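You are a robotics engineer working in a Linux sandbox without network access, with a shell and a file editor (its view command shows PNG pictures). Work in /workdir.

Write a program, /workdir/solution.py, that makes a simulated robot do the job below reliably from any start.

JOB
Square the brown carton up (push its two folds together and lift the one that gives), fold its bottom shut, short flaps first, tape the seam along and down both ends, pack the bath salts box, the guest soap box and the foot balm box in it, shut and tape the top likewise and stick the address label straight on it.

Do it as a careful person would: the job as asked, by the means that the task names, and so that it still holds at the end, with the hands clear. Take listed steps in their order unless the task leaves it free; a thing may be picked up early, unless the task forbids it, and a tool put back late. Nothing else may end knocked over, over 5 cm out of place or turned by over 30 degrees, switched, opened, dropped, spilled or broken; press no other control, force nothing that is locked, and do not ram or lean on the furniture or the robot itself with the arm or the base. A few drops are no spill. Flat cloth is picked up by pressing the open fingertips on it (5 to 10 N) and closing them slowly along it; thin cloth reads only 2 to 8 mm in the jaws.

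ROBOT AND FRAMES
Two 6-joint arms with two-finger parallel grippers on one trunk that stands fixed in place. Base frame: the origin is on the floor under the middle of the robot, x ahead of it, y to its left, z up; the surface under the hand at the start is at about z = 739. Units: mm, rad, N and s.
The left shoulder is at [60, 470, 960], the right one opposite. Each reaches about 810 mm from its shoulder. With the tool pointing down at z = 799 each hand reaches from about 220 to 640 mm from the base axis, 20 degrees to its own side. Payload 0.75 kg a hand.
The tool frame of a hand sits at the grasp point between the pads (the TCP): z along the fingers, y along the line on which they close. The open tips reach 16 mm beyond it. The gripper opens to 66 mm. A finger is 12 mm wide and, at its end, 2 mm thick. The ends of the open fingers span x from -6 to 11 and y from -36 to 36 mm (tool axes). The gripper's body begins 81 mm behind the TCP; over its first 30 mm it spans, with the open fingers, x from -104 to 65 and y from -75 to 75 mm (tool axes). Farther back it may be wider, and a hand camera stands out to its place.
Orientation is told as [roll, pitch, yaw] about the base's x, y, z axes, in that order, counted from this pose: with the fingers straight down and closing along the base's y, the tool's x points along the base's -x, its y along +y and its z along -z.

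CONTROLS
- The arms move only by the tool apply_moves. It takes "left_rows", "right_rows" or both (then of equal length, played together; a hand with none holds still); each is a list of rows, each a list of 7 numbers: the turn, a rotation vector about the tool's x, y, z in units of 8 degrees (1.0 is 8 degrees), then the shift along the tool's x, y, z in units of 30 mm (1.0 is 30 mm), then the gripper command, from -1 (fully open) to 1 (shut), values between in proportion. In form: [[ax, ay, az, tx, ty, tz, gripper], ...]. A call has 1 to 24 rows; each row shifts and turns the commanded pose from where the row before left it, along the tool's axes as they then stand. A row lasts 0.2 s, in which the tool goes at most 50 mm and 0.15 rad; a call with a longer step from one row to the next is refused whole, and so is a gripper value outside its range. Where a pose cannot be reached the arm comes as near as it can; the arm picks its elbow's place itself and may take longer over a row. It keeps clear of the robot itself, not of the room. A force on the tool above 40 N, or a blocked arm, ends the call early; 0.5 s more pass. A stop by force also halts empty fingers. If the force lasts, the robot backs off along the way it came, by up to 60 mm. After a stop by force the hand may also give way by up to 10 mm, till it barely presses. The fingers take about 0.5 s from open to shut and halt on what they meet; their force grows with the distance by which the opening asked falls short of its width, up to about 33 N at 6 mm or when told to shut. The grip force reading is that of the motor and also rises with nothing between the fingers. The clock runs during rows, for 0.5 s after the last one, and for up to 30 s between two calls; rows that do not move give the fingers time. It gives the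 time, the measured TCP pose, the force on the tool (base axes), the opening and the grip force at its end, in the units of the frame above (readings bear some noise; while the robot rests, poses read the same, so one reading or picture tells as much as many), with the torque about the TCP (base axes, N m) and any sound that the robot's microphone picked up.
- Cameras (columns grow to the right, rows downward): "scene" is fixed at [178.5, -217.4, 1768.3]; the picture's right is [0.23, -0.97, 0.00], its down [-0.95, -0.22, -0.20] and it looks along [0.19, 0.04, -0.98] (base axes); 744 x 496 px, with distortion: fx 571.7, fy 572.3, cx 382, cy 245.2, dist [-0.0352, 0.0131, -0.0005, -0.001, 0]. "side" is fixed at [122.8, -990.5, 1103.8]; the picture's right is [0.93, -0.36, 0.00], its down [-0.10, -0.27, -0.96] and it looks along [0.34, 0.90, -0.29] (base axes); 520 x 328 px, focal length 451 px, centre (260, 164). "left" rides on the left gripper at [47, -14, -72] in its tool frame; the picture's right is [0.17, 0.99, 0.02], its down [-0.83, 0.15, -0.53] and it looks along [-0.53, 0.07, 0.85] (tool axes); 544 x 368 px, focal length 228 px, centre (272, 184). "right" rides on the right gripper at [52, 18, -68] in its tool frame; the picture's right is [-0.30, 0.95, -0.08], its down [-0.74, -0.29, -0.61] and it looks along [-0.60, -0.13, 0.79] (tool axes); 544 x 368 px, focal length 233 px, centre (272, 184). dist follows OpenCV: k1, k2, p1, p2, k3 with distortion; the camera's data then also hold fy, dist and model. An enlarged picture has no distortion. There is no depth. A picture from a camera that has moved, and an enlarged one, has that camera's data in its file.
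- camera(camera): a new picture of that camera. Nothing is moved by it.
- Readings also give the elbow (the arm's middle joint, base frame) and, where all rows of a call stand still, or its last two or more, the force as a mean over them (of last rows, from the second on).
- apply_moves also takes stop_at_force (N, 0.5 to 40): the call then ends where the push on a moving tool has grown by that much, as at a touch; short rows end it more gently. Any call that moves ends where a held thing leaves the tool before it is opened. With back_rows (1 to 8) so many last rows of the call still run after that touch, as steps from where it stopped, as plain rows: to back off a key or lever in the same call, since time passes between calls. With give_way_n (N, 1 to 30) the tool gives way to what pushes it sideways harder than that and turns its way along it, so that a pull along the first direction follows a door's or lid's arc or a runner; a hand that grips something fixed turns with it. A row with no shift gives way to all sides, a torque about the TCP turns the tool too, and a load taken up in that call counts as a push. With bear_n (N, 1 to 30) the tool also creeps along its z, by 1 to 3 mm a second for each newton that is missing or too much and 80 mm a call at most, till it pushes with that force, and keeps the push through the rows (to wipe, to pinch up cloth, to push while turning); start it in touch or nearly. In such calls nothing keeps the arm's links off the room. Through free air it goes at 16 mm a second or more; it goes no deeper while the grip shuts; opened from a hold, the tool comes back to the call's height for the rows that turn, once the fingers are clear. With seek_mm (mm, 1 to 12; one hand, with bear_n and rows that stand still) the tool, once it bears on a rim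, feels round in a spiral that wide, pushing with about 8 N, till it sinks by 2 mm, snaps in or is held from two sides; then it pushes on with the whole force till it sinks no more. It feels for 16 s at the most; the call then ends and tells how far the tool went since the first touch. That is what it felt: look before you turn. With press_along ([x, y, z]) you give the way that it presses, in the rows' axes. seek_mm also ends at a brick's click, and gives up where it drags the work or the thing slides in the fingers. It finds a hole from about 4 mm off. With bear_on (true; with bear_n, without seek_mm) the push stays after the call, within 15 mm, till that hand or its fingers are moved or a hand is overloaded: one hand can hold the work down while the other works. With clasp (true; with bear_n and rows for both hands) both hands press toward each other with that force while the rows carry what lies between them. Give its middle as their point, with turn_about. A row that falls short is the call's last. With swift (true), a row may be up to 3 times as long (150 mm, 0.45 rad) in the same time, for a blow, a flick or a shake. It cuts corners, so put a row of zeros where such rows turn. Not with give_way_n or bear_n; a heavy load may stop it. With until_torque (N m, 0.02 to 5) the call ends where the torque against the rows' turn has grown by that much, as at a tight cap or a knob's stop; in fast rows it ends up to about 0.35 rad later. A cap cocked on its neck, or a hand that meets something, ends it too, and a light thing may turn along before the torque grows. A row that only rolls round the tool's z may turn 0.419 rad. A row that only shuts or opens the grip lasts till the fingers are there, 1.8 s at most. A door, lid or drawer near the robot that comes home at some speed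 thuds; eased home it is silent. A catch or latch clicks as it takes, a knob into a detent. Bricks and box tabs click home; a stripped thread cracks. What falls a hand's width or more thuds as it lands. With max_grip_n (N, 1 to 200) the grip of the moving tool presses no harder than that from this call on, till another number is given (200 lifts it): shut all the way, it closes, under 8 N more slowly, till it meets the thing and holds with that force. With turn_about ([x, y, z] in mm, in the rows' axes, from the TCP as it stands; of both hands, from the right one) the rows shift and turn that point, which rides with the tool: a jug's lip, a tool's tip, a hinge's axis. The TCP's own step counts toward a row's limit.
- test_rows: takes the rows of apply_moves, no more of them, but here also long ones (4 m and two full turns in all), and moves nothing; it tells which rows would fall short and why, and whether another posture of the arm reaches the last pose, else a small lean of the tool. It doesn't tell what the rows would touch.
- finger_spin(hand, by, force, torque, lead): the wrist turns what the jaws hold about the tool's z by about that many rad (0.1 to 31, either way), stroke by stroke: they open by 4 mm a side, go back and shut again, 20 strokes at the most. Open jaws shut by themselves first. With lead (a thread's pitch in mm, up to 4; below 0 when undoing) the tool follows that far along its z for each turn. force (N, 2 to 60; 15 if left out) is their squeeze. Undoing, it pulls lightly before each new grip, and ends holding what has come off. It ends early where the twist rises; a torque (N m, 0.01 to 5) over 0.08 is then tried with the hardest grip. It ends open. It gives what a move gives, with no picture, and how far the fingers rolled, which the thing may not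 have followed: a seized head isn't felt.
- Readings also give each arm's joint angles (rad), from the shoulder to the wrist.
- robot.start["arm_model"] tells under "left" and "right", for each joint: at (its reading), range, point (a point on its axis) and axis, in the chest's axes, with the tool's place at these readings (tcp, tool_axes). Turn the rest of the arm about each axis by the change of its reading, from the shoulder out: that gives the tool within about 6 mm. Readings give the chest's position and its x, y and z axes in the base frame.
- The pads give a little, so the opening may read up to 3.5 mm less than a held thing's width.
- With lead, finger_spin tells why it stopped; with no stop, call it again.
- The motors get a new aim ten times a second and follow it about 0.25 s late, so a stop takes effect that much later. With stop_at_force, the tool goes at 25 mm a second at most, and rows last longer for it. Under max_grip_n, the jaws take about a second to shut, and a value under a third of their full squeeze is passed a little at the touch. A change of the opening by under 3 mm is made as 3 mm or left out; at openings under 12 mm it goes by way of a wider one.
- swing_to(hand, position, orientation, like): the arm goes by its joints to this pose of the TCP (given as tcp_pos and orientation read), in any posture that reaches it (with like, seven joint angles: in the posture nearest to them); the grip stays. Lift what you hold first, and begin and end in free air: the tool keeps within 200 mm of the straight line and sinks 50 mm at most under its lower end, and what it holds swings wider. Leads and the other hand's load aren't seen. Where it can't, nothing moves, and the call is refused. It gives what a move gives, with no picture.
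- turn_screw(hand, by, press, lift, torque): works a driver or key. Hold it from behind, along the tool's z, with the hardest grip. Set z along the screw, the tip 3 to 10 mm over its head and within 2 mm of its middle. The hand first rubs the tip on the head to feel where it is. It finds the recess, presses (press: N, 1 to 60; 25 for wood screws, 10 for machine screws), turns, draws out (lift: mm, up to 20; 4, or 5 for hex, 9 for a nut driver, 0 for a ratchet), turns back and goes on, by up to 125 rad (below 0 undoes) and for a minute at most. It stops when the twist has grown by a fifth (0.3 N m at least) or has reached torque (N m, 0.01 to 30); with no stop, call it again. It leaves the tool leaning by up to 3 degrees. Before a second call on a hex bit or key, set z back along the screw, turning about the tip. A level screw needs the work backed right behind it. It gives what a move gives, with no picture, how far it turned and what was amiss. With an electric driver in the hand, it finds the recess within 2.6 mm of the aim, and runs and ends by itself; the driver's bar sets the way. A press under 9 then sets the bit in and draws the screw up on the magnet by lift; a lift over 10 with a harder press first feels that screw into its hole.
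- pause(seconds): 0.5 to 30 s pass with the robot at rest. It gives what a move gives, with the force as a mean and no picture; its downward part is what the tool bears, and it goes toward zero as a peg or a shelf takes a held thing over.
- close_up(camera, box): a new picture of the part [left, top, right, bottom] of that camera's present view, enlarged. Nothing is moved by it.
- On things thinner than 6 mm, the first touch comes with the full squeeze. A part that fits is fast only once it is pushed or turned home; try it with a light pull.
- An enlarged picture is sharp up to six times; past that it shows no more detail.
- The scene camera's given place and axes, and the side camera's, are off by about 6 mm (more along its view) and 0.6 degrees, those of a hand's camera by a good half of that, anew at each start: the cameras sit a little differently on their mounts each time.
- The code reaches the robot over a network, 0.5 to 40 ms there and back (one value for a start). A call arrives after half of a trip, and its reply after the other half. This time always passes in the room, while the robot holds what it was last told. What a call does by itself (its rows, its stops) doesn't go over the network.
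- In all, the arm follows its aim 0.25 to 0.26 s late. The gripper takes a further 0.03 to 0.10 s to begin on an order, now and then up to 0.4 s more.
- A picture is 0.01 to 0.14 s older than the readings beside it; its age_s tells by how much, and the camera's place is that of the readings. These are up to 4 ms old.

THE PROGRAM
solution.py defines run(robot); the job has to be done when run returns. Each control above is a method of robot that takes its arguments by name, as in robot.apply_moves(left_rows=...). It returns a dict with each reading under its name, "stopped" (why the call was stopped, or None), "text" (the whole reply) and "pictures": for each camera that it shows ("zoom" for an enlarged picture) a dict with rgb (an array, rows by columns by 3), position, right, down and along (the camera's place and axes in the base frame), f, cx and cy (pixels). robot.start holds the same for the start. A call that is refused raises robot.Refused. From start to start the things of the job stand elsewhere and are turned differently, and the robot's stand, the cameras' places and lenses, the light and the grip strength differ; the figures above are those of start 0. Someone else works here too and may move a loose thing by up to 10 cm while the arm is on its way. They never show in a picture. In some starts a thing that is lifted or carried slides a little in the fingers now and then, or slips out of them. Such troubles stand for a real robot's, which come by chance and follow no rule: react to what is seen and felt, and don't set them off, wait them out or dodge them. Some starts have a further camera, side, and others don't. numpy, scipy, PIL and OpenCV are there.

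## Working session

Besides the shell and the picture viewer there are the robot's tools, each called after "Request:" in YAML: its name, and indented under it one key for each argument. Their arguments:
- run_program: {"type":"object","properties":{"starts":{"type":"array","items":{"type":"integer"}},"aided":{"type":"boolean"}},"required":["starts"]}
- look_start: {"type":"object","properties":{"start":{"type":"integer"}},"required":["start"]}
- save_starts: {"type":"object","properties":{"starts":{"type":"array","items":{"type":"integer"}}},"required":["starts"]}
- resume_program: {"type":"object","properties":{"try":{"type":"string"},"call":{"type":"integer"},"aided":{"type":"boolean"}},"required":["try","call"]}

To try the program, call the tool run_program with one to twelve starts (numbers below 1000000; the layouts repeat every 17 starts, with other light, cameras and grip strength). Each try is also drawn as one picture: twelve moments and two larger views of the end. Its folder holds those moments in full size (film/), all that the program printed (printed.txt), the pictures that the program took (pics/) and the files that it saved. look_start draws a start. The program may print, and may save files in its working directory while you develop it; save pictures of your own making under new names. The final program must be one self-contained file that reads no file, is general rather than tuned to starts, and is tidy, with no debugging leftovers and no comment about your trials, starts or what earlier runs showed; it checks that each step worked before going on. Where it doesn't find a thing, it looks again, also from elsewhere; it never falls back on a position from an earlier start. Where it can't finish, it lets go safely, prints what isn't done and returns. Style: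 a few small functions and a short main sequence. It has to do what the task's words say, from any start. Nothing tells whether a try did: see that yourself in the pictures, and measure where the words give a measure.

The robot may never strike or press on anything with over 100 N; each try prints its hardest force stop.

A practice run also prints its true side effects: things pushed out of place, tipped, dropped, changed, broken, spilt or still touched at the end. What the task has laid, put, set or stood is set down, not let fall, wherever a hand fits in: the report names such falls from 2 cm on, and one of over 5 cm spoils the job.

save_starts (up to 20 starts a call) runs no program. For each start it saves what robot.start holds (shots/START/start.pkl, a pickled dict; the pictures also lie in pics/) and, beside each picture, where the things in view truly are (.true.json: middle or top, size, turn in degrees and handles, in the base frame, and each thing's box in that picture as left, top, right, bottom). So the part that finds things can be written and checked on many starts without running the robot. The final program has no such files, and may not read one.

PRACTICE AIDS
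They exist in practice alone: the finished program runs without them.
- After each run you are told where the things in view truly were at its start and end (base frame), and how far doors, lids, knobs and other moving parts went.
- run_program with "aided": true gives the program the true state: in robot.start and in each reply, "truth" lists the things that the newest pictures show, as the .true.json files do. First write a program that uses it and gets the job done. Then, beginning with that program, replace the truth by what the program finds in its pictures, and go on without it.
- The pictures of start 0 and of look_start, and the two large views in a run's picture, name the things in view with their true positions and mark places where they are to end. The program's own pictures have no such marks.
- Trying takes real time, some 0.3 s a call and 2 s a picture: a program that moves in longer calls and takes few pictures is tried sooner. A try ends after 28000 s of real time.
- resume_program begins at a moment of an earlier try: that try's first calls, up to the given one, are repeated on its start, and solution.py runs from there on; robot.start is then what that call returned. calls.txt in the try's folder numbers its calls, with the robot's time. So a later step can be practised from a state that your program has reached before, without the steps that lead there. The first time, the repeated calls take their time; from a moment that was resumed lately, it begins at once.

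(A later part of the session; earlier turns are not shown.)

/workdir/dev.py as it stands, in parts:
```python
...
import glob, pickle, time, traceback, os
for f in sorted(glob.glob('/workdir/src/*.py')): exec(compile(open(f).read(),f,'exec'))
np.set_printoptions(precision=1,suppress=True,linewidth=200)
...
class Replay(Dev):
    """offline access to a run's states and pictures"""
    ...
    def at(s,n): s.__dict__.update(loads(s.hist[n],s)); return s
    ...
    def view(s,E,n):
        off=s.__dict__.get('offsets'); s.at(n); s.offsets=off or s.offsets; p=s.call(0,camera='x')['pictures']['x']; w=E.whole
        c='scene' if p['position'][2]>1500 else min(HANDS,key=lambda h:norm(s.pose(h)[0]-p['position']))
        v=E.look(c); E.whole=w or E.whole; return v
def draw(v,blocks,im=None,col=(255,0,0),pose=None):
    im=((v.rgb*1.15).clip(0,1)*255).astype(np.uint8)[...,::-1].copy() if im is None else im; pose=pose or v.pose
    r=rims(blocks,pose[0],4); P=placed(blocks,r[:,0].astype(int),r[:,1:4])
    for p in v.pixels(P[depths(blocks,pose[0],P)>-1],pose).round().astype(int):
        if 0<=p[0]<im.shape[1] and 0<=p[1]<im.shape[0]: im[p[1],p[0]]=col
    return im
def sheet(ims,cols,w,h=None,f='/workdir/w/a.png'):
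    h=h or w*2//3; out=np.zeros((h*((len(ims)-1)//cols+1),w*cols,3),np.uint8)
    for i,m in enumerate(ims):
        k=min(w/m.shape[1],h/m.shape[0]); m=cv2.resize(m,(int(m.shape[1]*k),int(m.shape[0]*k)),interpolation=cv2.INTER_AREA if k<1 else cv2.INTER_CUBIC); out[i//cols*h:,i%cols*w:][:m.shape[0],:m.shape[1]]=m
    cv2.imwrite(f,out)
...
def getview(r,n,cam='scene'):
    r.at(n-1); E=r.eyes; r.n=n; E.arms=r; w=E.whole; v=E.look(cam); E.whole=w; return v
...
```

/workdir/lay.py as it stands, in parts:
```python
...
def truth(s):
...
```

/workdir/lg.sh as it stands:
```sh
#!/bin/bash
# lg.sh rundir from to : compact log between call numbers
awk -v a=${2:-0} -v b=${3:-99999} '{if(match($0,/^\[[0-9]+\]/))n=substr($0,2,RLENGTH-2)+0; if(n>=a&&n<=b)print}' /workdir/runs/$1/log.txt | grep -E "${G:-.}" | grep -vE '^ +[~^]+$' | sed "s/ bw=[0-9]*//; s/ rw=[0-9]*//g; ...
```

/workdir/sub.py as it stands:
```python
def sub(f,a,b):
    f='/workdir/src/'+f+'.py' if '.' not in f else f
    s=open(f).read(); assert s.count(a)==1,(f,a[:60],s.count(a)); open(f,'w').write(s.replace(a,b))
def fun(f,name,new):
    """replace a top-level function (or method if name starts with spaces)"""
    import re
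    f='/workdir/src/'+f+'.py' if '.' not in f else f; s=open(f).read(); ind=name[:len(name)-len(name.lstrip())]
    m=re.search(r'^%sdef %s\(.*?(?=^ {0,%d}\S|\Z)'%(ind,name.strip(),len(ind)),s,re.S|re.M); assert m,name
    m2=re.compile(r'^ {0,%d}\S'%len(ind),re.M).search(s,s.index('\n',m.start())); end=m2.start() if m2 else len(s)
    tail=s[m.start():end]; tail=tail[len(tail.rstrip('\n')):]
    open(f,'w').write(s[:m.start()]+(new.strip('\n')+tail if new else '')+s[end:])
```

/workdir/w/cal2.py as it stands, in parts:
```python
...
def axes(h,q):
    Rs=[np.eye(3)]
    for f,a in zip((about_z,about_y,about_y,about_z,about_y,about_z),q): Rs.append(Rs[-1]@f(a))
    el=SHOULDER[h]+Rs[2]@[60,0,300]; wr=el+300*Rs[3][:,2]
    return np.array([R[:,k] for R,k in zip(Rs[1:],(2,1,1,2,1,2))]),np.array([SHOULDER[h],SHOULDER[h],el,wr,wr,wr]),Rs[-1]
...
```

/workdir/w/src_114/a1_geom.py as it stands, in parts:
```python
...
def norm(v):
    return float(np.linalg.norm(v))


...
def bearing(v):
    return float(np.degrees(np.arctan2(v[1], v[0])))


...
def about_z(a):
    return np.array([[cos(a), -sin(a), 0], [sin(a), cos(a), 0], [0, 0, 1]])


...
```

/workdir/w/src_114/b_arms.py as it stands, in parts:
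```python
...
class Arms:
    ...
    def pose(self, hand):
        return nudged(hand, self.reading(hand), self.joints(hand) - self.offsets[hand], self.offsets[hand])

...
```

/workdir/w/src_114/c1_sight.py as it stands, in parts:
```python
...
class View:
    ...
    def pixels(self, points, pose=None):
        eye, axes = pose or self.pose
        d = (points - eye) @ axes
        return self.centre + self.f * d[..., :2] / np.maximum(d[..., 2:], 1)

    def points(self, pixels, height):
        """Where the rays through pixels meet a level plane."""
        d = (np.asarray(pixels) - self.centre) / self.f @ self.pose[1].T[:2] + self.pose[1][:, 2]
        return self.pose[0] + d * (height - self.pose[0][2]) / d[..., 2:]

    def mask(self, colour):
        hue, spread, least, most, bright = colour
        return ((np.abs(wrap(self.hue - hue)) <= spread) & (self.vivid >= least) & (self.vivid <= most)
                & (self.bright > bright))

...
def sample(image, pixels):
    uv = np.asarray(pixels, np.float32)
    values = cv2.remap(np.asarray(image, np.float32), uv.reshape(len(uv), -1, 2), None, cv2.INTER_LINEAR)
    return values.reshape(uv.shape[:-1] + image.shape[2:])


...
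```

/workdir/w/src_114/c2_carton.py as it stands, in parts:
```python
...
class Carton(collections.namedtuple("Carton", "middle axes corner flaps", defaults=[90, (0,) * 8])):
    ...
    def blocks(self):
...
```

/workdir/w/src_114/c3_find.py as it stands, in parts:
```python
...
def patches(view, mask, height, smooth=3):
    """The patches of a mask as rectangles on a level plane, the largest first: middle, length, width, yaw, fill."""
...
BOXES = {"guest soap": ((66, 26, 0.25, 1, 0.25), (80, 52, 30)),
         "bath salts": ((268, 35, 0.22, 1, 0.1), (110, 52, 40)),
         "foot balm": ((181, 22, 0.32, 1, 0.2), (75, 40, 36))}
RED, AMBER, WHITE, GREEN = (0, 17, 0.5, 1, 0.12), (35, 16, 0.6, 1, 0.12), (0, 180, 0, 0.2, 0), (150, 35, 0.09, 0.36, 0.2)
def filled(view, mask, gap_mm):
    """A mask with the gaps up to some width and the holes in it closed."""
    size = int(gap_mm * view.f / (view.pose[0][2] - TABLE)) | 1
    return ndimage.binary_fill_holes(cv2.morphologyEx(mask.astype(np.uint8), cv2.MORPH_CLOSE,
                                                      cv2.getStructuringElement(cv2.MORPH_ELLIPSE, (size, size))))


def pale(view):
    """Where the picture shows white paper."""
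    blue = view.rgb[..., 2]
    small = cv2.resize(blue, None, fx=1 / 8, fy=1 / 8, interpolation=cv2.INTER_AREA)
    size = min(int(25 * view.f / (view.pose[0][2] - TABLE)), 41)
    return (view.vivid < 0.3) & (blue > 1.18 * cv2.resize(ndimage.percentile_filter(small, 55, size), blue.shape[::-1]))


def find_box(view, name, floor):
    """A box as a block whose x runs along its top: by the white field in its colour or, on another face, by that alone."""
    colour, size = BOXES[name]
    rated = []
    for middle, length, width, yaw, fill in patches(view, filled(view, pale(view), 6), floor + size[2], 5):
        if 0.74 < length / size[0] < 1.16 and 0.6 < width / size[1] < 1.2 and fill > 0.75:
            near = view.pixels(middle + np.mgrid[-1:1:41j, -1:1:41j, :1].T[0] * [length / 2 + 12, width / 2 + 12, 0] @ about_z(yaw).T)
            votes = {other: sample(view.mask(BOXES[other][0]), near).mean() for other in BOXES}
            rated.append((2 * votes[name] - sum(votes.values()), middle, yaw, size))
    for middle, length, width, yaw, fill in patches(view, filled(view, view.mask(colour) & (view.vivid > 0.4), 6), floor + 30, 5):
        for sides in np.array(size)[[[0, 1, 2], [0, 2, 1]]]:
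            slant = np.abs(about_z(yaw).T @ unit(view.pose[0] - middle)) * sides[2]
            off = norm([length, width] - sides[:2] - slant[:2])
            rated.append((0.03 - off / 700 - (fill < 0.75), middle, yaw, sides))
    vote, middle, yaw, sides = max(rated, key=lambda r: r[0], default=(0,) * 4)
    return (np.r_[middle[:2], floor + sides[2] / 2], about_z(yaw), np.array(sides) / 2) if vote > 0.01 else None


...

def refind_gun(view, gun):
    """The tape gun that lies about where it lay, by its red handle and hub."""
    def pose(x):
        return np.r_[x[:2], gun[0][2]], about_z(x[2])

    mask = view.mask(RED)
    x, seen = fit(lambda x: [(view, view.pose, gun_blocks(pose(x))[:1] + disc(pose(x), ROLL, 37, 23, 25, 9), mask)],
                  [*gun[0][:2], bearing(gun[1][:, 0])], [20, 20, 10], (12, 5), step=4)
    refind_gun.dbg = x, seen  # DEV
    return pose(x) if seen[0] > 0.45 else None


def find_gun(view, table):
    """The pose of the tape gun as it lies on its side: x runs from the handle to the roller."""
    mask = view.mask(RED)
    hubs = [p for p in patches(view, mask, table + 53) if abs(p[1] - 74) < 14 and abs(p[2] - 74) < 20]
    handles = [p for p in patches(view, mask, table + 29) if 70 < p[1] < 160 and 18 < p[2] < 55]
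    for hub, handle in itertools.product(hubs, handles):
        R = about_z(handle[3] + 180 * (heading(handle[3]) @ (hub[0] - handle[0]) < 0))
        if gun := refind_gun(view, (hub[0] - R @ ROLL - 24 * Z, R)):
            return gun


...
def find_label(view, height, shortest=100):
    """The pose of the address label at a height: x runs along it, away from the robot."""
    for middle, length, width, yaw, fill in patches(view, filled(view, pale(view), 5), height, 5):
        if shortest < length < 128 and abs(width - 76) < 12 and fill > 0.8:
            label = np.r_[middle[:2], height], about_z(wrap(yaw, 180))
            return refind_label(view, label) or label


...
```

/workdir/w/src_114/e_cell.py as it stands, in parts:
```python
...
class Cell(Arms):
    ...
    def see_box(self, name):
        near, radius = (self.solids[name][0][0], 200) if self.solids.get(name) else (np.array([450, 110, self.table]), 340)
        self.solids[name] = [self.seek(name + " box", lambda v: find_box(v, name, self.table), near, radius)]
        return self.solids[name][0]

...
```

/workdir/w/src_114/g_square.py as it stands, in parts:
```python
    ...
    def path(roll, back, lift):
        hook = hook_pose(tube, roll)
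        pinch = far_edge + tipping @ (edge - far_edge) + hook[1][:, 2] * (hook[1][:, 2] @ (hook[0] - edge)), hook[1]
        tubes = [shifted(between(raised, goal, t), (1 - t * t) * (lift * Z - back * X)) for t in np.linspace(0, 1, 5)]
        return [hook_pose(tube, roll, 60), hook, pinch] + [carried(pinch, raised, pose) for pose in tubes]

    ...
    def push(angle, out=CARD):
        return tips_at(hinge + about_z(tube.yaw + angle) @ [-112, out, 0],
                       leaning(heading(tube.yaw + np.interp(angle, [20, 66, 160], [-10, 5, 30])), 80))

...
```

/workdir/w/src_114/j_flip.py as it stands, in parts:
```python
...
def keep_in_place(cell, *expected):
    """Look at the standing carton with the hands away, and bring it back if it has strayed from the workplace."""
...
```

```bash
cd /workdir; export OMP_NUM_THREADS=1
./lg.sh 114_start45 0 99 | head -8;  python3 w/v.py 114_start45; cat > w/t1.py <<'E'
import sys; sys.path[:0]=['/workdir']
from dev import *
ims=[]
r=Replay('114_start45'); n=r.pics[-7]; v=getview(r,n); m=v.mask(RED); print(n,[(p[0].round(),*np.round(p[1:],1).tolist()) for p in patches(v,m,r.table+29)]); ims+=[draw(v,[]),np.dstack([m*255]*3).astype(np.uint8)]
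r=Replay('114_start41'); n=r.pics[-7]; v=getview(r,n); m=v.mask(BOXES['bath salts'][0]);  ims+=[draw(v,[]),np.dstack([m*255]*3).astype(np.uint8)]
sheet(ims,2,600)
E
python3 w/t1.py; sed -n 1,60p src/c3_find.py
```

```text
[60] ast):
 File "/workdir/dev.py" line 78 in run
 try: body(b)
 File "solution.py" line 3 in body
 def body(b): steps(b)
 File "/workdir/dev.py" line 85 in steps
 for i in range(max(first,b.n>0),last): STEPS[i](b); b.park(); b.say('== done',i,STEPS[i].__name__,np.r_[b.workplace.middle[:2],b.workplace.yaw] if i in(1,3) else '')
 File "/workdir/src/e_cell.py" line 105 in survey
[4, 5, 6, 8, 10, 12, 15, 17, 19, 21, 23, 27, 29, 31, 33, 35, 38, 40, 42, 44, 45, 47, 50, 53, 56, 59]
44 [(array([ 264., -640.,  760.]), 133.2, 59.6, 5.0, 0.7), (array([ 391., -630.,  760.]), 73.8, 73.7, 97.4, 0.8)]


# ---------------------------------------------------------------- finding the things

def patches(view, mask, height, smooth=3):
    """The patches of a mask as rectangles on a level plane, the largest first: middle, length, width, yaw, fill."""
    mask = cv2.morphologyEx(mask.astype(np.uint8), cv2.MORPH_OPEN, np.ones((smooth, smooth)))
    found = []
    for contour in cv2.findContours(mask, cv2.RETR_EXTERNAL, cv2.CHAIN_APPROX_SIMPLE)[0]:
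        ground = view.points(contour[:, 0], height)[:, :2].astype(np.float32)
        middle, (a, b), yaw = cv2.minAreaRect(ground)
        if a * b > 150 and 150 < middle[0] < 1000 and abs(middle[1]) < 900:
            found.append((np.r_[middle, height], max(a, b), min(a, b), yaw + 90 * (b > a), cv2.contourArea(ground) / (a * b)))
    return sorted(found, key=lambda p: -p[1] * p[2] * p[4])


def flat_mask(view):
    return view.mask(BROWN[:4] + (0.33,))


def find_flat(view, table):
    """x, y and yaw of the flat carton's lower long wall."""
    for middle, length, width, yaw, fill in patches(view, flat_mask(view), table + 8, 5):
        if abs(length - 370) < 30 and abs(width - 252) < 30 and fill > 0.6:
            def slot(a):
                return sample(view.bright, view.pixels(middle + np.mgrid[-42:-29, -110:111:44, :1].T[0, [0, 5]] @ about_z(a).T)).min(1).sum()
            yaw = wrap(min(yaw, yaw + 180, key=slot))
            x, seen = fit(lambda x: [(view, view.pose, lying(*x[:2], table, x[2]).blocks(), flat_mask(view))],
                          np.r_[(middle - 75 * heading(yaw))[:2], yaw], [20, 20, 5], (12, 6))
            return x


BOXES = {"guest soap": ((66, 26, 0.25, 1, 0.25), (80, 52, 30)),
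         "bath salts": ((268, 35, 0.22, 1, 0.1), (110, 52, 40)),
         "foot balm": ((181, 22, 0.32, 1, 0.2), (75, 40, 36))}
RED, AMBER, WHITE, GREEN = (0, 17, 0.5, 1, 0.12), (35, 16, 0.6, 1, 0.12), (0, 180, 0, 0.2, 0), (150, 35, 0.09, 0.36, 0.2)


def filled(view, mask, gap_mm):
    """A mask with the gaps up to some width and the holes in it closed."""
    size = int(gap_mm * view.f / (view.pose[0][2] - TABLE)) | 1
    return ndimage.binary_fill_holes(cv2.morphologyEx(mask.astype(np.uint8), cv2.MORPH_CLOSE,
                                                      cv2.getStructuringElement(cv2.MORPH_ELLIPSE, (size, size))))


def pale(view):
    """Where the picture shows white paper."""
    blue = view.rgb[..., 2]
    small = cv2.resize(blue, None, fx=1 / 8, fy=1 / 8, interpolation=cv2.INTER_AREA)
    size = min(int(25 * view.f / (view.pose[0][2] - TABLE)), 41)
    return (view.vivid < 0.3) & (blue > 1.18 * cv2.resize(ndimage.percentile_filter(small, 55, size), blue.shape[::-1]))


def find_box(view, name, floor):
    """A box as a block whose x runs along its top: by the white field in its colour or, on another face, by that alone."""
    colour, size = BOXES[name]
    rated = []
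    for middle, length, width, yaw, fill in patches(view, filled(view, pale(view), 6), floor + size[2], 5):
        if 0.74 < length / size[0] < 1.16 and 0.6 < width / size[1] < 1.2 and fill > 0.75:
            near = view.pixels(middle + np.mgrid[-1:1:41j, -1:1:41j, :1].T[0] * [length / 2 + 12, width / 2 + 12, 0] @ about_z(yaw).T)Traceback (most recent call last):
  File "/workdir/w/t1.py", line 4, in <module>
    r=Replay('114_start45'); n=r.pics[-7]; v=getview(r,n); m=v.mask(RED); print(n,[(p[0].round(),*np.round(p[1:],1).tolist()) for p in patches(v,m,r.table+29)]); ims+=[draw(v,[]),np.dstack([m*255]*3).astype(np.uint8)]
                                                                                                                                                                        ~~~~^^^^^^
  File "/workdir/dev.py", line 110, in draw
    r=rims(blocks,pose[0],4); P=placed(blocks,r[:,0].astype(int),r[:,1:4])
                                              ~^^^^^
IndexError: too many indices for array: array is 1-dimensional, but 2 were indexed
```

View /workdir/w/a.png

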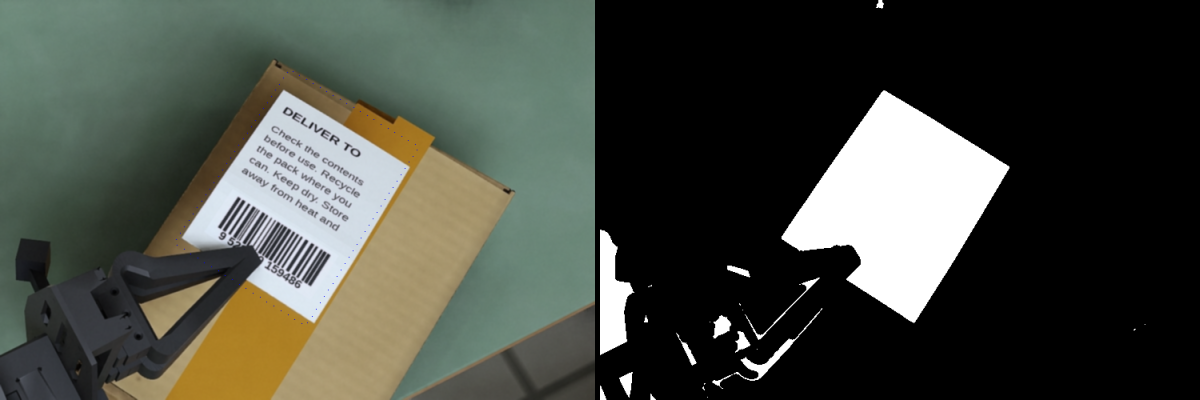

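```bash
cd /workdir; export OMP_NUM_THREADS=1; python3 - <<'E'
from sub import *
sub('dev.py',"pose=pose or v.pose\n","pose=pose or v.pose\n    if not blocks: return im\n")
E
python3 w/t1.py
```

```text
44 [(array([ 264., -640.,  760.]), 133.2, 59.6, 5.0, 0.7), (array([ 391., -630.,  760.]), 73.8, 73.7, 97.4, 0.8)]
```

View /workdir/w/a.png

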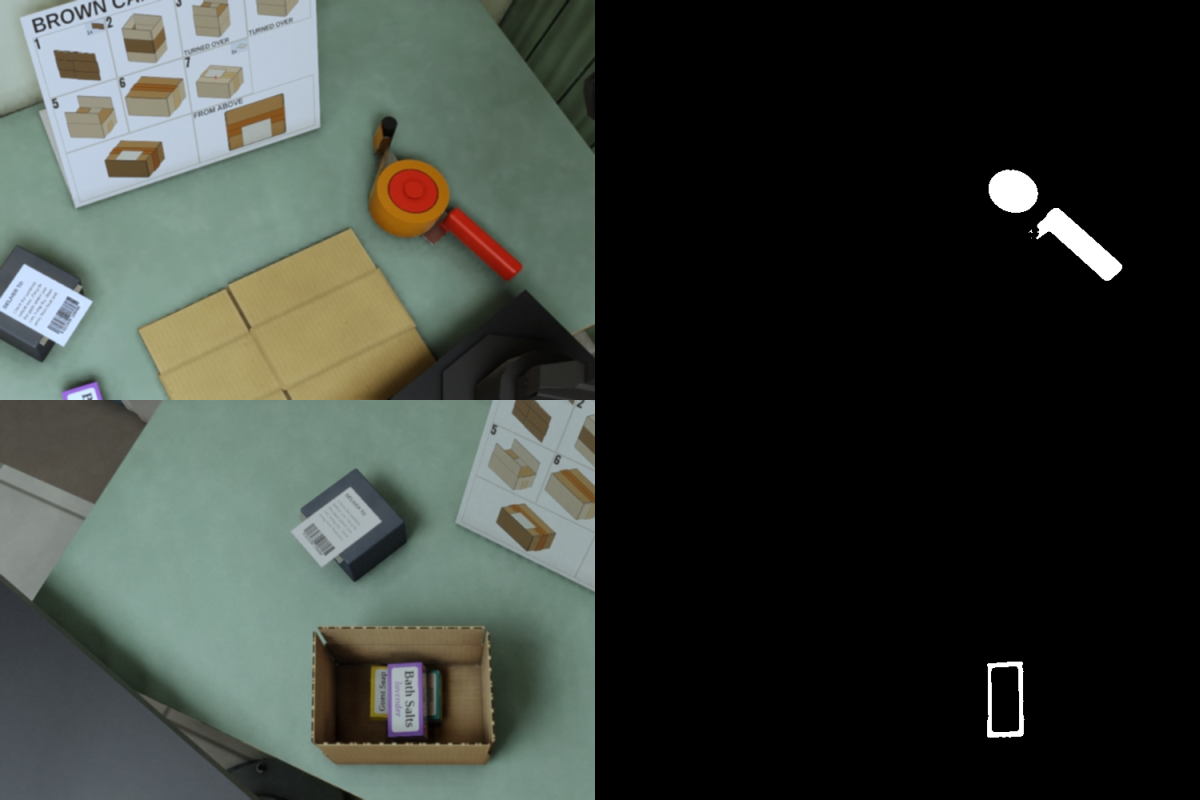

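```bash
cd /workdir; export OMP_NUM_THREADS=1; python3 - <<'E'
from sub import *
fun('c3_find','find_gun','''
def find_gun(view, table):
    """The pose of the tape gun as it lies on its side: x runs from the handle to the roller. The widest red thing is its hub."""
    mask, ground = view.mask(RED), np.mgrid[150:950:2, -950:500:2, :1].T[0] + (table + 53) * Z
    radius = 2 * ndimage.distance_transform_edt(ndimage.binary_fill_holes(sample(mask, view.pixels(ground)) > 0.5))
    hub, handle = ground.reshape(-1, 3)[radius.argmax()], np.mgrid[-150:-30:10, -33:-1:3, :1].T[0]
    gun = max(((hub - R @ ROLL - 24 * Z, R) for R in map(about_z, range(0, 360, 2))),
              key=lambda gun: sample(mask, view.pixels(gun[0] + handle @ gun[1].T)).mean())
    return refind_gun(view, gun) if radius.max() > 27 else None
''')
sub('c3_find','''    for middle, length, width, yaw, fill in patches(view, filled(view, pale(view), 6), floor + size[2], 5):''','''    fields = filled(view, pale(view), 6) & ~(view.mask(colour) & (view.vivid > 0.3))
    for middle, length, width, yaw, fill in patches(view, fields, floor + size[2], 5):''')
sub('c3_find','''    for middle, length, width, yaw, fill in patches(view, filled(view, view.mask(colour) & (view.vivid > 0.4), 6), floor + 30, 5):
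''','''    faces = [filled(view, view.mask(colour) & (view.vivid > vivid), 6) for vivid in (0.3, 0.4)]
    for middle, length, width, yaw, fill in (patch for mask in faces for patch in patches(view, mask, floor + 30, 5)):
''')
E
cat > w/fb.py <<'E'
"""fb.py runs : find_box / find_gun on stored scene pictures against the truth"""
import sys; sys.path[:0]=['/workdir']
from dev import *
import multiprocessing
def one(d):
    r=Replay(d); out=[]; cnt=collections.Counter()
    for n in r.pics:
        if n<42 or n not in r.hist: continue
        p=pickle.load(open(f'{d}/p{n:04d}.pkl','rb'))
        if p['position'][2]<1500: continue
        v=getview(r,n); r.at(n); H,W=v.hue.shape; mid=v.points([W/2,H/2],r.table)
        for name in list(BOXES)+['gun']:
            t=r.truth.get('red tape gun' if name=='gun' else name+' box')
            if not t or t['n']!=n: continue
            c=np.array(t['centre']); uv=v.pixels(c+(130 if name=='gun' else 70)*np.array([X,Y,-X,-Y]))
            if (uv<0).any() or (uv>[W,H]).any() or c[2]>r.table+70 or r.push['right'].any() or r.push['left'].any(): continue
            inside=r.carton is not None and r.carton.flaps[4] and norm((c-r.carton.middle)[:2])<80
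            if r.carton is not None and any(r.carton.flaps[:4]) and (name!='gun' or n%4): continue
            f=find_gun(v,r.table) if name=='gun' else find_box(v,name,r.table)
            k='miss' if f is None else 'ok' if norm((f[0]-c)[:2])<22 else 'WRONG'
            cnt[name,bool(inside),k]+=1
            if k!='ok': out.append(f"{n}{name[-4:]}{'*'*bool(inside)}{'!'*(k=='WRONG')}")
    return d[-11:],out,cnt
tot=collections.Counter()
for d,out,c in multiprocessing.Pool(2).imap(one,sorted(sum((glob.glob('/workdir/runs/%s*'%a) for a in sys.argv[1:]),[]))):
    tot+=c
    if out: print(d,' '.join(out[:12]))
print(sorted(tot.items()))
E
time python3 w/fb.py 114 112
```

```text
112_start17 483balm* 484balm* 485balm*
112_start19 471soap* 471balm* 472soap* 473soap* 473balm*
112_start21 503soap* 503balm* 504soap* 504balm* 505soap* 505balm* 517soap* 517balm*
112_start22 516soap* 516balm* 517soap* 517balm* 518soap* 518balm* 519soap* 519balm*
112_start23 376soap 377soap 381soap 382soap
112_start25 459soap* 459balm* 460balm* 461soap* 461balm*
112_start27 439soap* 439balm* 440soap* 440balm* 441soap* 441balm*
112_start28 532soap* 532balm* 533soap* 533balm* 534soap* 534balm*
112_start32 484soap* 484balm* 485soap* 485balm* 486soap* 486balm*
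114_start22 426soap* 426balm* 427soap* 427balm* 428soap* 428balm* 429soap* 429balm*
114_start34 472soap* 472balm* 473soap* 473balm* 474soap* 474balm*
114_start35 441soap* 441balm* 442balm* 443soap* 443balm*
114_start38 440soap* 440balm* 441soap* 441balm* 442soap* 442balm*
114_start40 443soap* 443balm* 444soap* 444balm* 445soap* 445balm* 446soap* 446balm*
114_start41 422soap* 422balm* 423soap* 423balm* 424soap*! 424balm*
114_start46 508soap* 508balm* 509soap* 509balm* 510soap* 510balm*
114_start47 430soap*! 430balm* 431soap* 432soap* 432balm*
114_start49 367soap 368soap 422balm* 423balm* 424balm* 434balm* 449alts 450alts 450balm* 454alts 455alts 455balm*
[(('bath salts', False, 'miss'), 4), (('bath salts', False, 'ok'), 404), (('bath salts', True, 'miss'), 3), (('bath salts', True, 'ok'), 50), (('foot balm', False, 'ok'), 254), (('foot balm', True, 'miss'), 60), (('foot balm', True, 'ok'), 52), (('guest soap', False, 'miss'), 6), (('guest soap', False, 'ok'), 193), (('guest soap', True, 'WRONG'), 2), (('guest soap', True, 'miss'), 49), (('guest soap', True, 'ok'), 151), (('gun', False, 'ok'), 25)]
real	0m53.489s
user	1m38.133s
sys	0m3.350s
```

```bash
cd /workdir; export OMP_NUM_THREADS=1; python3 - <<'E'
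from sub import *
sub('w/fb.py',"            f=find_gun","            if name[-4:] in('soap','balm') and norm((c-r.truth['bath salts box']['centre'])[:2])<50: continue\n            f=find_gun")
sub('w/fb.py',"130 if name","90 if name")
E
python3 w/fb.py 114 112 111; cat > w/t1.py <<'E'
import sys; sys.path[:0]=['/workdir']
from dev import *
ims=[]
for a in sys.argv[1:]:
    d,n=a.split(':'); ims.append(draw(getview(Replay(d.replace('_','_start')),int(n)),[])); cv2.putText(ims[-1],a,(5,25),0,0.9,(0,0,255),2)
sheet(ims,min(len(ims),int(os.environ.get('C',3))),int(os.environ.get('W',400)))
E
cp w/t1.py w/vv.py; python3 w/vv.py 112_23:376 114_49:367 114_49:449
```

```text
111_start17 509soap* 509alts* 510soap* 510alts* 511soap* 511alts*
111_start19 483alts* 485alts* 486alts*
111_start22 364alts* 365alts* 366alts*
111_start24 419alts* 420alts* 421alts*
111_start27 357alts* 358alts* 359alts* 369alts*
111_start28 450alts* 451alts* 452alts*
111_start30 441alts* 442alts* 443alts*
112_start23 376soap 377soap 381soap 382soap
114_start49 367soap 368soap 422balm* 423balm* 424balm* 434balm* 449alts 450alts 450balm* 454alts 455alts 455balm*
[(('bath salts', False, 'miss'), 4), (('bath salts', False, 'ok'), 533), (('bath salts', True, 'miss'), 25), (('bath salts', True, 'ok'), 83), (('foot balm', False, 'ok'), 420), (('foot balm', True, 'miss'), 6), (('foot balm', True, 'ok'), 52), (('guest soap', False, 'miss'), 6), (('guest soap', False, 'ok'), 337), (('guest soap', True, 'miss'), 3), (('guest soap', True, 'ok'), 172), (('gun', False, 'ok'), 55)]
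```

View /workdir/w/a.png

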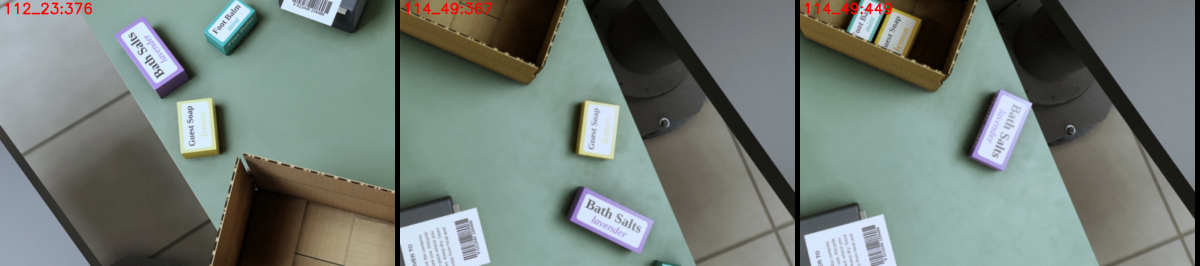

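```bash
cd /workdir; export OMP_NUM_THREADS=1; cat > w/t1.py <<'E'
import sys; sys.path[:0]=['/workdir']
from dev import *
ims=[];b=[]
for a in sys.argv[1:]:
    d,n=a.split(':'); v=getview(Replay(d.replace('_','_start')),int(n)); im=draw(v,[]); m=filled(v,pale(v),6); im[m]=im[m]//2+np.array([0,0,127],np.uint8); ims.append(im)
sheet(ims,3,400)
E
python3 w/t1.py 112_23:376 114_49:367 114_49:449 114_49:422 111_19:483 111_17:509
```

```text
(no output)
```

View /workdir/w/a.png

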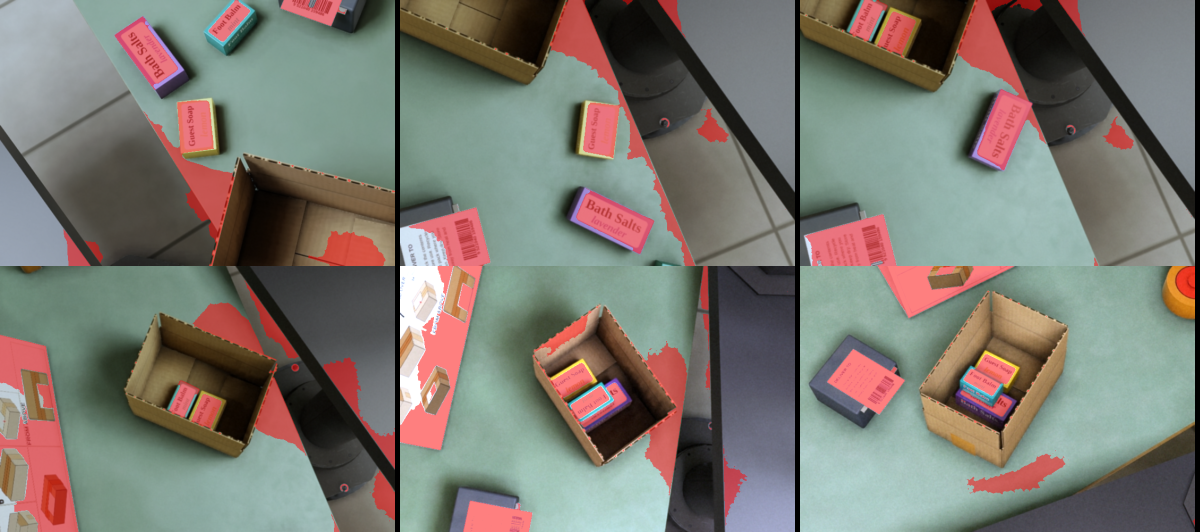

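```bash
cd /workdir; export OMP_NUM_THREADS=1; python3 - <<'E'
from sub import *
sub('c3_find','''    return (view.vivid < 0.3) & (blue > 1.18 * cv2.resize(ndimage.percentile_filter(small, 55, size), blue.shape[::-1]))''','''    around = cv2.resize(ndimage.percentile_filter(small, 55, size), blue.shape[::-1])
    return (view.vivid < 0.3) & (blue > 1.18 * around) & ~view.mask(GREEN)''')
sub('c3_find','& ~(view.mask(colour) & (view.vivid > 0.3))','& ~((view.vivid > 0.32) & (view.bright > 0.2))')
sub('w/fb.py',"list(BOXES)+['gun']","list(BOXES)+['gun','label']")
sub('w/fb.py',"'gun' else name+' box')","'gun' else 'address label' if name=='label' else name+' box')")
sub('w/fb.py',"c[2]>r.table+70","c[2]>r.table+(115 if name=='label' else 70)")
sub('w/fb.py',"(name!='gun' or n%4)","(name in BOXES)")
sub('w/fb.py',"else find_box(","else find_label(v,c[2]) if name=='label' else find_box(")
E
python3 w/fb.py 114 112 107
```

```text
107_start18 398alts* 399alts* 400alts* 463abel
107_start21 88abel 98abel 106abel
107_start25 350alts*
107_start26 78gun 113gun 441alts* 442alts* 443alts* 557gun 564gun 596gun
107_start27 95alts 98abel 109abel 118abel 155abel 165abel 212abel 224abel
107_start28 92abel 104abel 141gun 163abel 180abel 237abel 238abel
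107_start29 416alts* 417alts* 418alts*
107_start31 223abel
107_start32 441alts* 442alts* 443alts*
107_start33 80gun 122gun 167gun 431alts* 432alts* 433alts*
112_start17 90abel 163abel 177abel 197abel 234abel 246abel 329abel 348abel 367abel 400abel 483abel 485abel
112_start21 88abel
112_start27 80abel 205abel 216abel 605abel
112_start28 104abel 221abel 232abel 255abel 268abel 281abel 456abel 458abel 495abel 532abel 534abel 566abel
114_start34 91abel 157abel 167abel 177abel 186abel 201abel 213abel 230abel 245abel 307abel 347abel 366abel
114_start38 86abel
114_start40 609abel
114_start48 47soap 47balm 47abel 48soap 48balm 49soap 49balm 49abel 50soap 50balm 50abel 51soap
114_start49 422balm* 423balm* 424balm* 434balm* 450balm* 455balm* 482alts* 484alts* 494alts*
[(('bath salts', False, 'miss'), 1), (('bath salts', False, 'ok'), 531), (('bath salts', True, 'miss'), 19), (('bath salts', True, 'ok'), 89), (('foot balm', False, 'miss'), 5), (('foot balm', False, 'ok'), 380), (('foot balm', True, 'miss'), 6), (('foot balm', True, 'ok'), 52), (('guest soap', False, 'miss'), 5), (('guest soap', False, 'ok'), 328), (('guest soap', True, 'ok'), 176), (('gun', False, 'miss'), 9), (('gun', False, 'ok'), 87), (('label', False, 'miss'), 121), (('label', False, 'ok'), 713), (('label', True, 'ok'), 30)]
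```

```bash
cd /workdir; export OMP_NUM_THREADS=1; python3 w/t1.py 114_48:47 114_34:157 112_28:221 114_49:482 107_26:78 107_33:80 112_27:605 114_40:609 107_26:564
```

```text
(no output)
```

View /workdir/w/a.png

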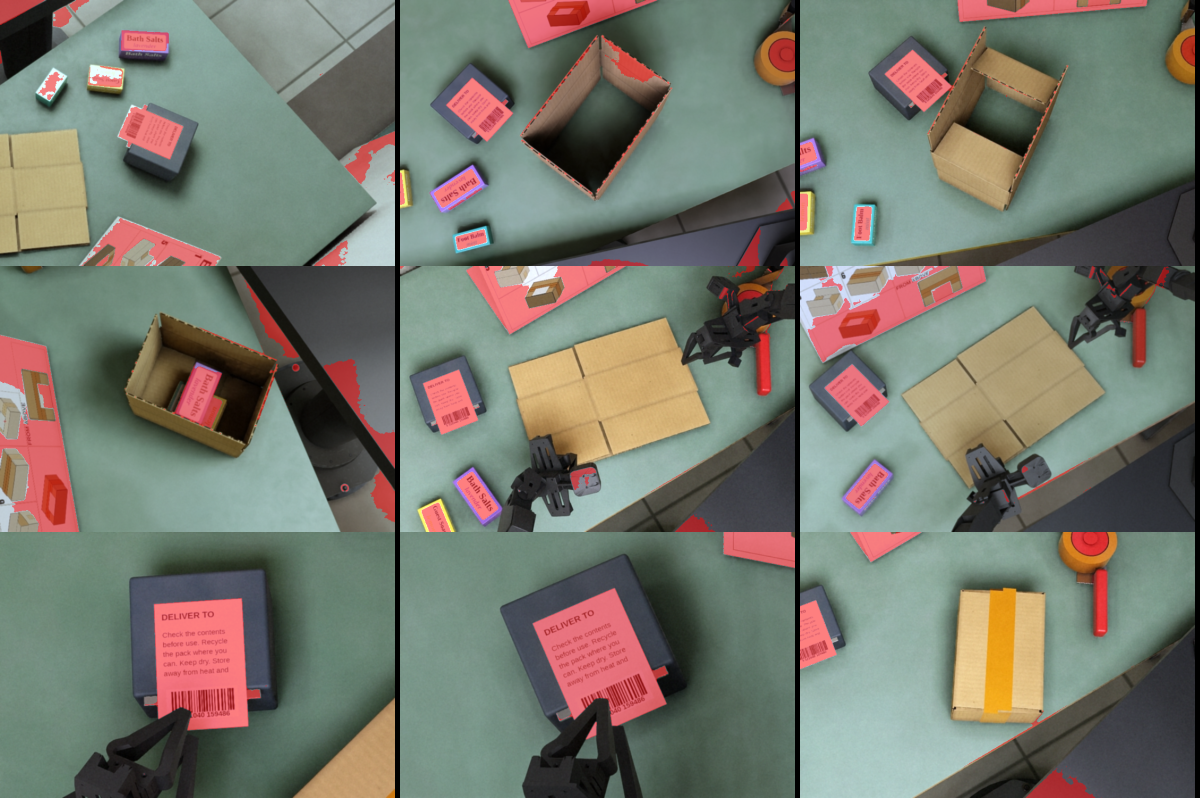

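```bash
cd /workdir; export OMP_NUM_THREADS=1; python3 - <<'E'
from sub import *
sub('c1_sight','''    def mask(self, colour):''','''    def span(self, length):
        """About how many pixels a length on the table takes up; an odd number."""
        return int(length * self.f / (self.pose[0][2] - TABLE)) | 1

    def mask(self, colour):''')
sub('c3_find','''    size = int(gap_mm * view.f / (view.pose[0][2] - TABLE)) | 1
    return ndimage.binary_fill_holes(cv2.morphologyEx(mask.astype(np.uint8), cv2.MORPH_CLOSE,
                                                      cv2.getStructuringElement(cv2.MORPH_ELLIPSE, (size, size))))''','''    dot = cv2.getStructuringElement(cv2.MORPH_ELLIPSE, (view.span(gap_mm),) * 2)
    return ndimage.binary_fill_holes(cv2.morphologyEx(mask.astype(np.uint8), cv2.MORPH_CLOSE, dot))''')
sub('c3_find','''    size = min(int(25 * view.f / (view.pose[0][2] - TABLE)), 41)
    around = cv2.resize(ndimage.percentile_filter(small, 55, size), blue.shape[::-1])
    return (view.vivid < 0.3) & (blue > 1.18 * around) & ~view.mask(GREEN)''','''    around = cv2.resize(ndimage.percentile_filter(small, 55, min(view.span(25), 41)), blue.shape[::-1])
    overexposed = (view.rgb / view.gain).min(-1) > 0.8
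    return (view.vivid < 0.3) & (blue > 1.18 * around) & (overexposed | ~view.mask(GREEN))''')
sub('c3_find','for vivid in (0.3, 0.4)]','for vivid in (0, 0.3, 0.4)]')
sub('c3_find','patches(view, filled(view, pale(view), 5), height, 5)','patches(view, filled(view, pale(view), 5), height, view.span(16))')
sub('w/fb.py',"90 if name=='gun'","120 if name=='gun'")
E
python3 w/fb.py 114 112 107; python3 - <<'E'
import sys; sys.path[:0]=['/workdir']
from dev import *
r=Replay('107_start26'); v=getview(r,564); print(find_gun(v,r.table),refind_gun.dbg,r.at(564).truth['red tape gun'])
E
```

```text
107_start18 398alts* 399alts* 400alts*
107_start25 350alts*
107_start26 441alts* 442alts* 443alts*
107_start27 95alts
107_start28 237abel 238abel
107_start29 416alts* 417alts* 418alts*
107_start31 223abel
107_start32 441alts* 442alts* 443alts*
107_start33 431alts* 432alts* 433alts*
112_start28 281abel
114_start49 422balm* 423balm* 424balm* 434balm* 450balm* 455balm* 482alts* 484alts* 494alts*
[(('bath salts', False, 'miss'), 1), (('bath salts', False, 'ok'), 531), (('bath salts', True, 'miss'), 19), (('bath salts', True, 'ok'), 89), (('foot balm', False, 'ok'), 385), (('foot balm', True, 'miss'), 6), (('foot balm', True, 'ok'), 52), (('guest soap', False, 'ok'), 333), (('guest soap', True, 'ok'), 176), (('gun', False, 'ok'), 62), (('label', False, 'miss'), 4), (('label', False, 'ok'), 830), (('label', True, 'ok'), 30)]Traceback (most recent call last):
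  File "<stdin>", line 3, in <module>
AttributeError: 'function' object has no attribute 'dbg'
```

```bash
cd /workdir; export OMP_NUM_THREADS=1; python3 - <<'E'
import sys; sys.path[:0]=['/workdir']
from dev import *
r=Replay('107_start26'); v=getview(r,564); t=r.at(564).truth['red tape gun']; c=np.array(t['centre']); R=about_z(bearing(c-t['handles'][0])-10.2)
P=c+R@ROLL+24*Z+np.arange(0,50,5)[:,None]*X; print(c,sample(v.hue,v.pixels(P)),sample(v.vivid,v.pixels(P))*100,v.pixels(P)[[0,-1]],v.hue.shape)
print([(p[0].round(),*np.round(p[1:],1).tolist()) for p in patches(v,v.mask(RED),r.table+53)])
res={}
for d in sorted(glob.glob('/workdir/runs/11[24]*')):
    r=Replay(d)
    for n in r.pics:
        if n<300 or n not in r.hist: continue
        r.at(n)
        if not r.carton.flaps[4] or any(r.carton.flaps[:4]) or pickle.load(open(f'{d}/p{n:04d}.pkl','rb'))['position'][2]<1500 or norm(r.aim['right'][0]-PARK['right'][0])>5: continue
        v=getview(r,n); r.at(n); H,W=v.hue.shape
        uv=v.pixels(r.carton.middle+np.mgrid[-90:91:2,-70:71:2,:1].T[0]@r.carton.axes.T)
        if (uv<0).any() or (uv>[W,H]).any(): continue
        ins={k:norm((r.truth[k+' box']['centre']-r.carton.middle)[:2])<80 for k in BOXES}
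        for k in BOXES:
            if ins['bath salts'] and k!='bath salts': continue
            res.setdefault((k,bool(ins[k])),[]).append((int(4*sample(v.mask(BOXES[k][0]),uv).sum()),d[-11:-8]+'_'+d[-2:]+':%d'%n))
for k,x in res.items(): x.sort(); print(k,len(x),x[:3] if k[1] else x[-3:],x[len(x)//2][0])
E
```

```text
[ 402. -444.  769.] [359.2 359.4 191.3 359.6 359.4   0.    0.    0.    0.    0. ] [77.7 78.6 77.7 78.1 78.5  0.   0.   0.   0.   0. ] [[552.1  13.8]
 [520.6 -14.3]] (500, 744)
[(array([ 338., -375.,  797.]), 138.7, 30.6, 131.9, 0.8), (array([ 431., -453.,  797.]), 73.8, 50.8, 47.1, 0.8)]
('guest soap', False) 22 [(7544, '114_41:319'), (10918, '114_49:368'), (10980, '114_49:349')] 1905
('bath salts', False) 128 [(0, '114_49:434'), (0, '114_49:450'), (0, '114_49:455')] 0
('foot balm', False) 73 [(0, '114_49:368'), (0, '114_49:386'), (0, '114_49:388')] 0
('guest soap', True) 106 [(532, '112_27:364'), (536, '112_27:403'), (561, '112_27:365')] 1938
('foot balm', True) 55 [(514, '114_49:424'), (542, '114_49:455'), (545, '114_49:450')] 1005
('bath salts', True) 52 [(1297, '114_49:484'), (1331, '114_49:482'), (1333, '114_49:494')] 2562
```

```bash
cd /workdir; export OMP_NUM_THREADS=1; python3 - <<'E'
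from sub import *
fun('k_pack','is_packed','''
def is_packed(cell, name):
    """Whether a box shows in the carton. A part of it will do, unless its colour is near that of the card."""
    carton, colour = keep_in_place(cell), BOXES[name][0]
    cell.solids["carton"], view = carton.blocks(), cell.eyes.around(carton.middle, 170)
    inside = view.pixels(carton.middle + np.mgrid[-90:91:2, -70:71:2, :1].T[0] @ carton.axes.T)
    if abs(colour[0] - BROWN[0]) > 90 and sample(view.mask(colour), inside).mean() > 0.012:
        return True
    return (np.abs(carton.axes.T @ (cell.see_box(name)[0] - carton.middle))[:2] < [LONG / 2, WIDE / 2]).all()
''')
E
grep tape runs/114_start48/log.txt | head -3; G='done|MISHAP' ./lg.sh 114_start48 0 370; W=600 python3 w/vv.py 114_48:363 114_48:666; python3 w/g3.py 114
```

```text
[363] tape [ 28.  28.  27.  25.  24.  22.  20.  19.  17.  15.  12.   9.   7.   4.   2.  -4.  -4.  -7. -10. -12. -15.]
[365] tape [-42. -40. -38. -37. -39. -36. -35.]
[366] tape [-30. -28. -27. -28. -28. -27. -28.]
[51] == done 0 survey 
[213] == done 1 repeated [405 -175 -48]
[367] MISHAP shut_and_tape dev.Mishap: the tape does not cover the seam and both ends ['shut_and_tape']
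114 22 251 bot   2/ -7   4/-10   7/ -8   7/-13 ..9   8/-15 [3. 4.] [0. 0.] 0 [1.0, 1.0, 1.0]
114 22 547 top   6/ -7   5/-12   6/-10   6/ -8 ..9   7/-20 [3. 5.] [0. 0.] 0 [1.0, 0.0, 0.7]
114 22 618 top   3/ -5   7/ -5   5/ -8   5/-12 ..5   7/-12 [3. 5.] [0. 0.] 0 [1.0, 0.3, 1.0]
114 22 684 top   4/ -6   6/ -7   6/ -5   5/ -8 ..9   8/-18 [3. 5.] [0. 0.] 0 [1.0, 0.3, 1.0]
114 22 756 top   6/ -2   6/ -6   8/ -1   6/ -4 ..8   7/ -4 [3. 5.] [0. 0.] 0 [1.0, 1.0, 1.0]
114 34 276 bot   1/ -0   4/ -3   7/ -1   6/ -2 ..8   6/ -5 [1. 2.] [0. 0.] -0 [1.0, 1.0, 1.0]
114 34 594 top   4/ -2   6/ -4   5/ -3   7/ -1 ..8   8/ -2 [1. 1.] [0. 0.] -0 [1.0, 1.0, 1.0]
114 35 276 bot   2/  3   6/  9   7/ 12   6/  8 ..6   8/  5 [ 4. -1.] [-0. -0.] 1 [1.0, 1.0, 1.0]
114 35 688 top   2/  3   6/  9   5/  9   6/  9 ..6   7/  6 [ 3. -1.] [0. 0.] 1 [1.0, 1.0, 1.0]
114 37 251 bot  -1/ -8   5/ -8   6/-10   7/-16 ..9   7/-27 [-1.  3.] [0. 0.] 1 [1.0, 0.0, 0.7]
114 37 322 bot   0/ -8   5/ -7   7/ -7   7/-12 ..5   8/-12 [-1.  3.] [0. 0.] 1 [1.0, 1.0, 0.9]
114 37 393 bot  -4/-14  -1/-59   7/-119   8/-132 ..9   8/-140 [-81.  11.] [-57. 182.] 34 [1.0, 1.0, 0.9]
114 38 268 bot  -0/ -1   6/  3   8/  4   7/ -2 ..5   7/ -3 [-1. -1.] [-0.  0.] 1 [1.0, 1.0, 1.0]
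114 38 553 top   7/  5   7/  0   7/  2   7/  2 ..6   8/  6 [-2. -2.] [0. 0.] 1 [1.0, 1.0, 1.0]
114 40 257 bot  -0/ -8   6/ -7   8/ -6   5/-14 ..6   5/-17 [ 4. -6.] [0. 0.] -1 [1.0, 1.0, 1.0]
114 40 568 top   2/ -1   6/ -4   7/ -0   7/ -2 ..6   7/  0 [ 3. -6.] [0. 0.] -1 [1.0, 1.0, 1.0]
114 41 266 bot  -1/ -4   7/ -0   7/ -4   6/ -6 ..7   9/-11 [-0. -1.] [-0.  0.] 0 [1.0, 1.0, 1.0]
114 46 256 bot   2/  4   7/  3   6/  2   8/  2 ..5   9/  1 [-4. -6.] [ 0. -3.] -1 [1.0, 1.0, 0.7]
114 46 326 bot  -0/  4   5/  2   6/  1   8/  3 ..6   7/ -0 [ 2. -4.] [ 0. -3.] 0 [1.0, 1.0, 1.0]
114 46 627 top   5/ -0  10/  1   6/ -3   7/  1 ..7   8/  1 [-3. -5.] [0. 0.] -1 [1.0, 1.0, 1.0]
114 47 263 bot   0/  3   6/  6   7/  4   8/  3 ..7   9/ -4 [ 4. -5.] [-0. -0.] -0 [1.0, 1.0, 1.0]
114 47 546 top   1/  2   6/  1   7/  1   8/  2 ..6   6/ -1 [ 3. -4.] [0. 0.] 0 [1.0, 1.0, 1.0]
114 48 330 bot  -1/  4   5/ -1   5/ -4   6/ -4 ..9   7/-10 [-5.  4.] [0. 0.] 0 [0.7, 1.0, 1.0]
114 48 403 bot   2/  7   6/ -0   8/ -1   7/ -3 ..9   8/ -8 [-4.  4.] [0. 0.] 0 [0.7, 1.0, 1.0]
114 48 476 bot   5/  3   9/ -1   9/ -4   9/ -5 ..9  10/-10 [-5.  4.] [0. 0.] 0 [0.7, 1.0, 1.0]
114 48 553 bot   6/ 10  10/  5  10/  1  11/  2 ..9  11/ -4 [-5.  4.] [0. 0.] 0 [0.7, 1.0, 1.0]
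114 48 630 bot   6/ 20  11/ 23  11/ 22  11/ 22 ..9  13/ 21 [-5.  4.] [0. 0.] 0 [0.7, 1.0, 1.0]
114 49 297 bot   2/  6   5/  8   6/  7   6/  8 ..5   7/  8 [1. 1.] [ 0. -0.] -0 [1.0, 1.0, 1.0]
114 49 615 top   4/ -2   6/ -6   8/ -1   5/ -3 ..5   4/ -2 [1. 2.] [0. 0.] 0 [1.0, 1.0, 1.0]
```

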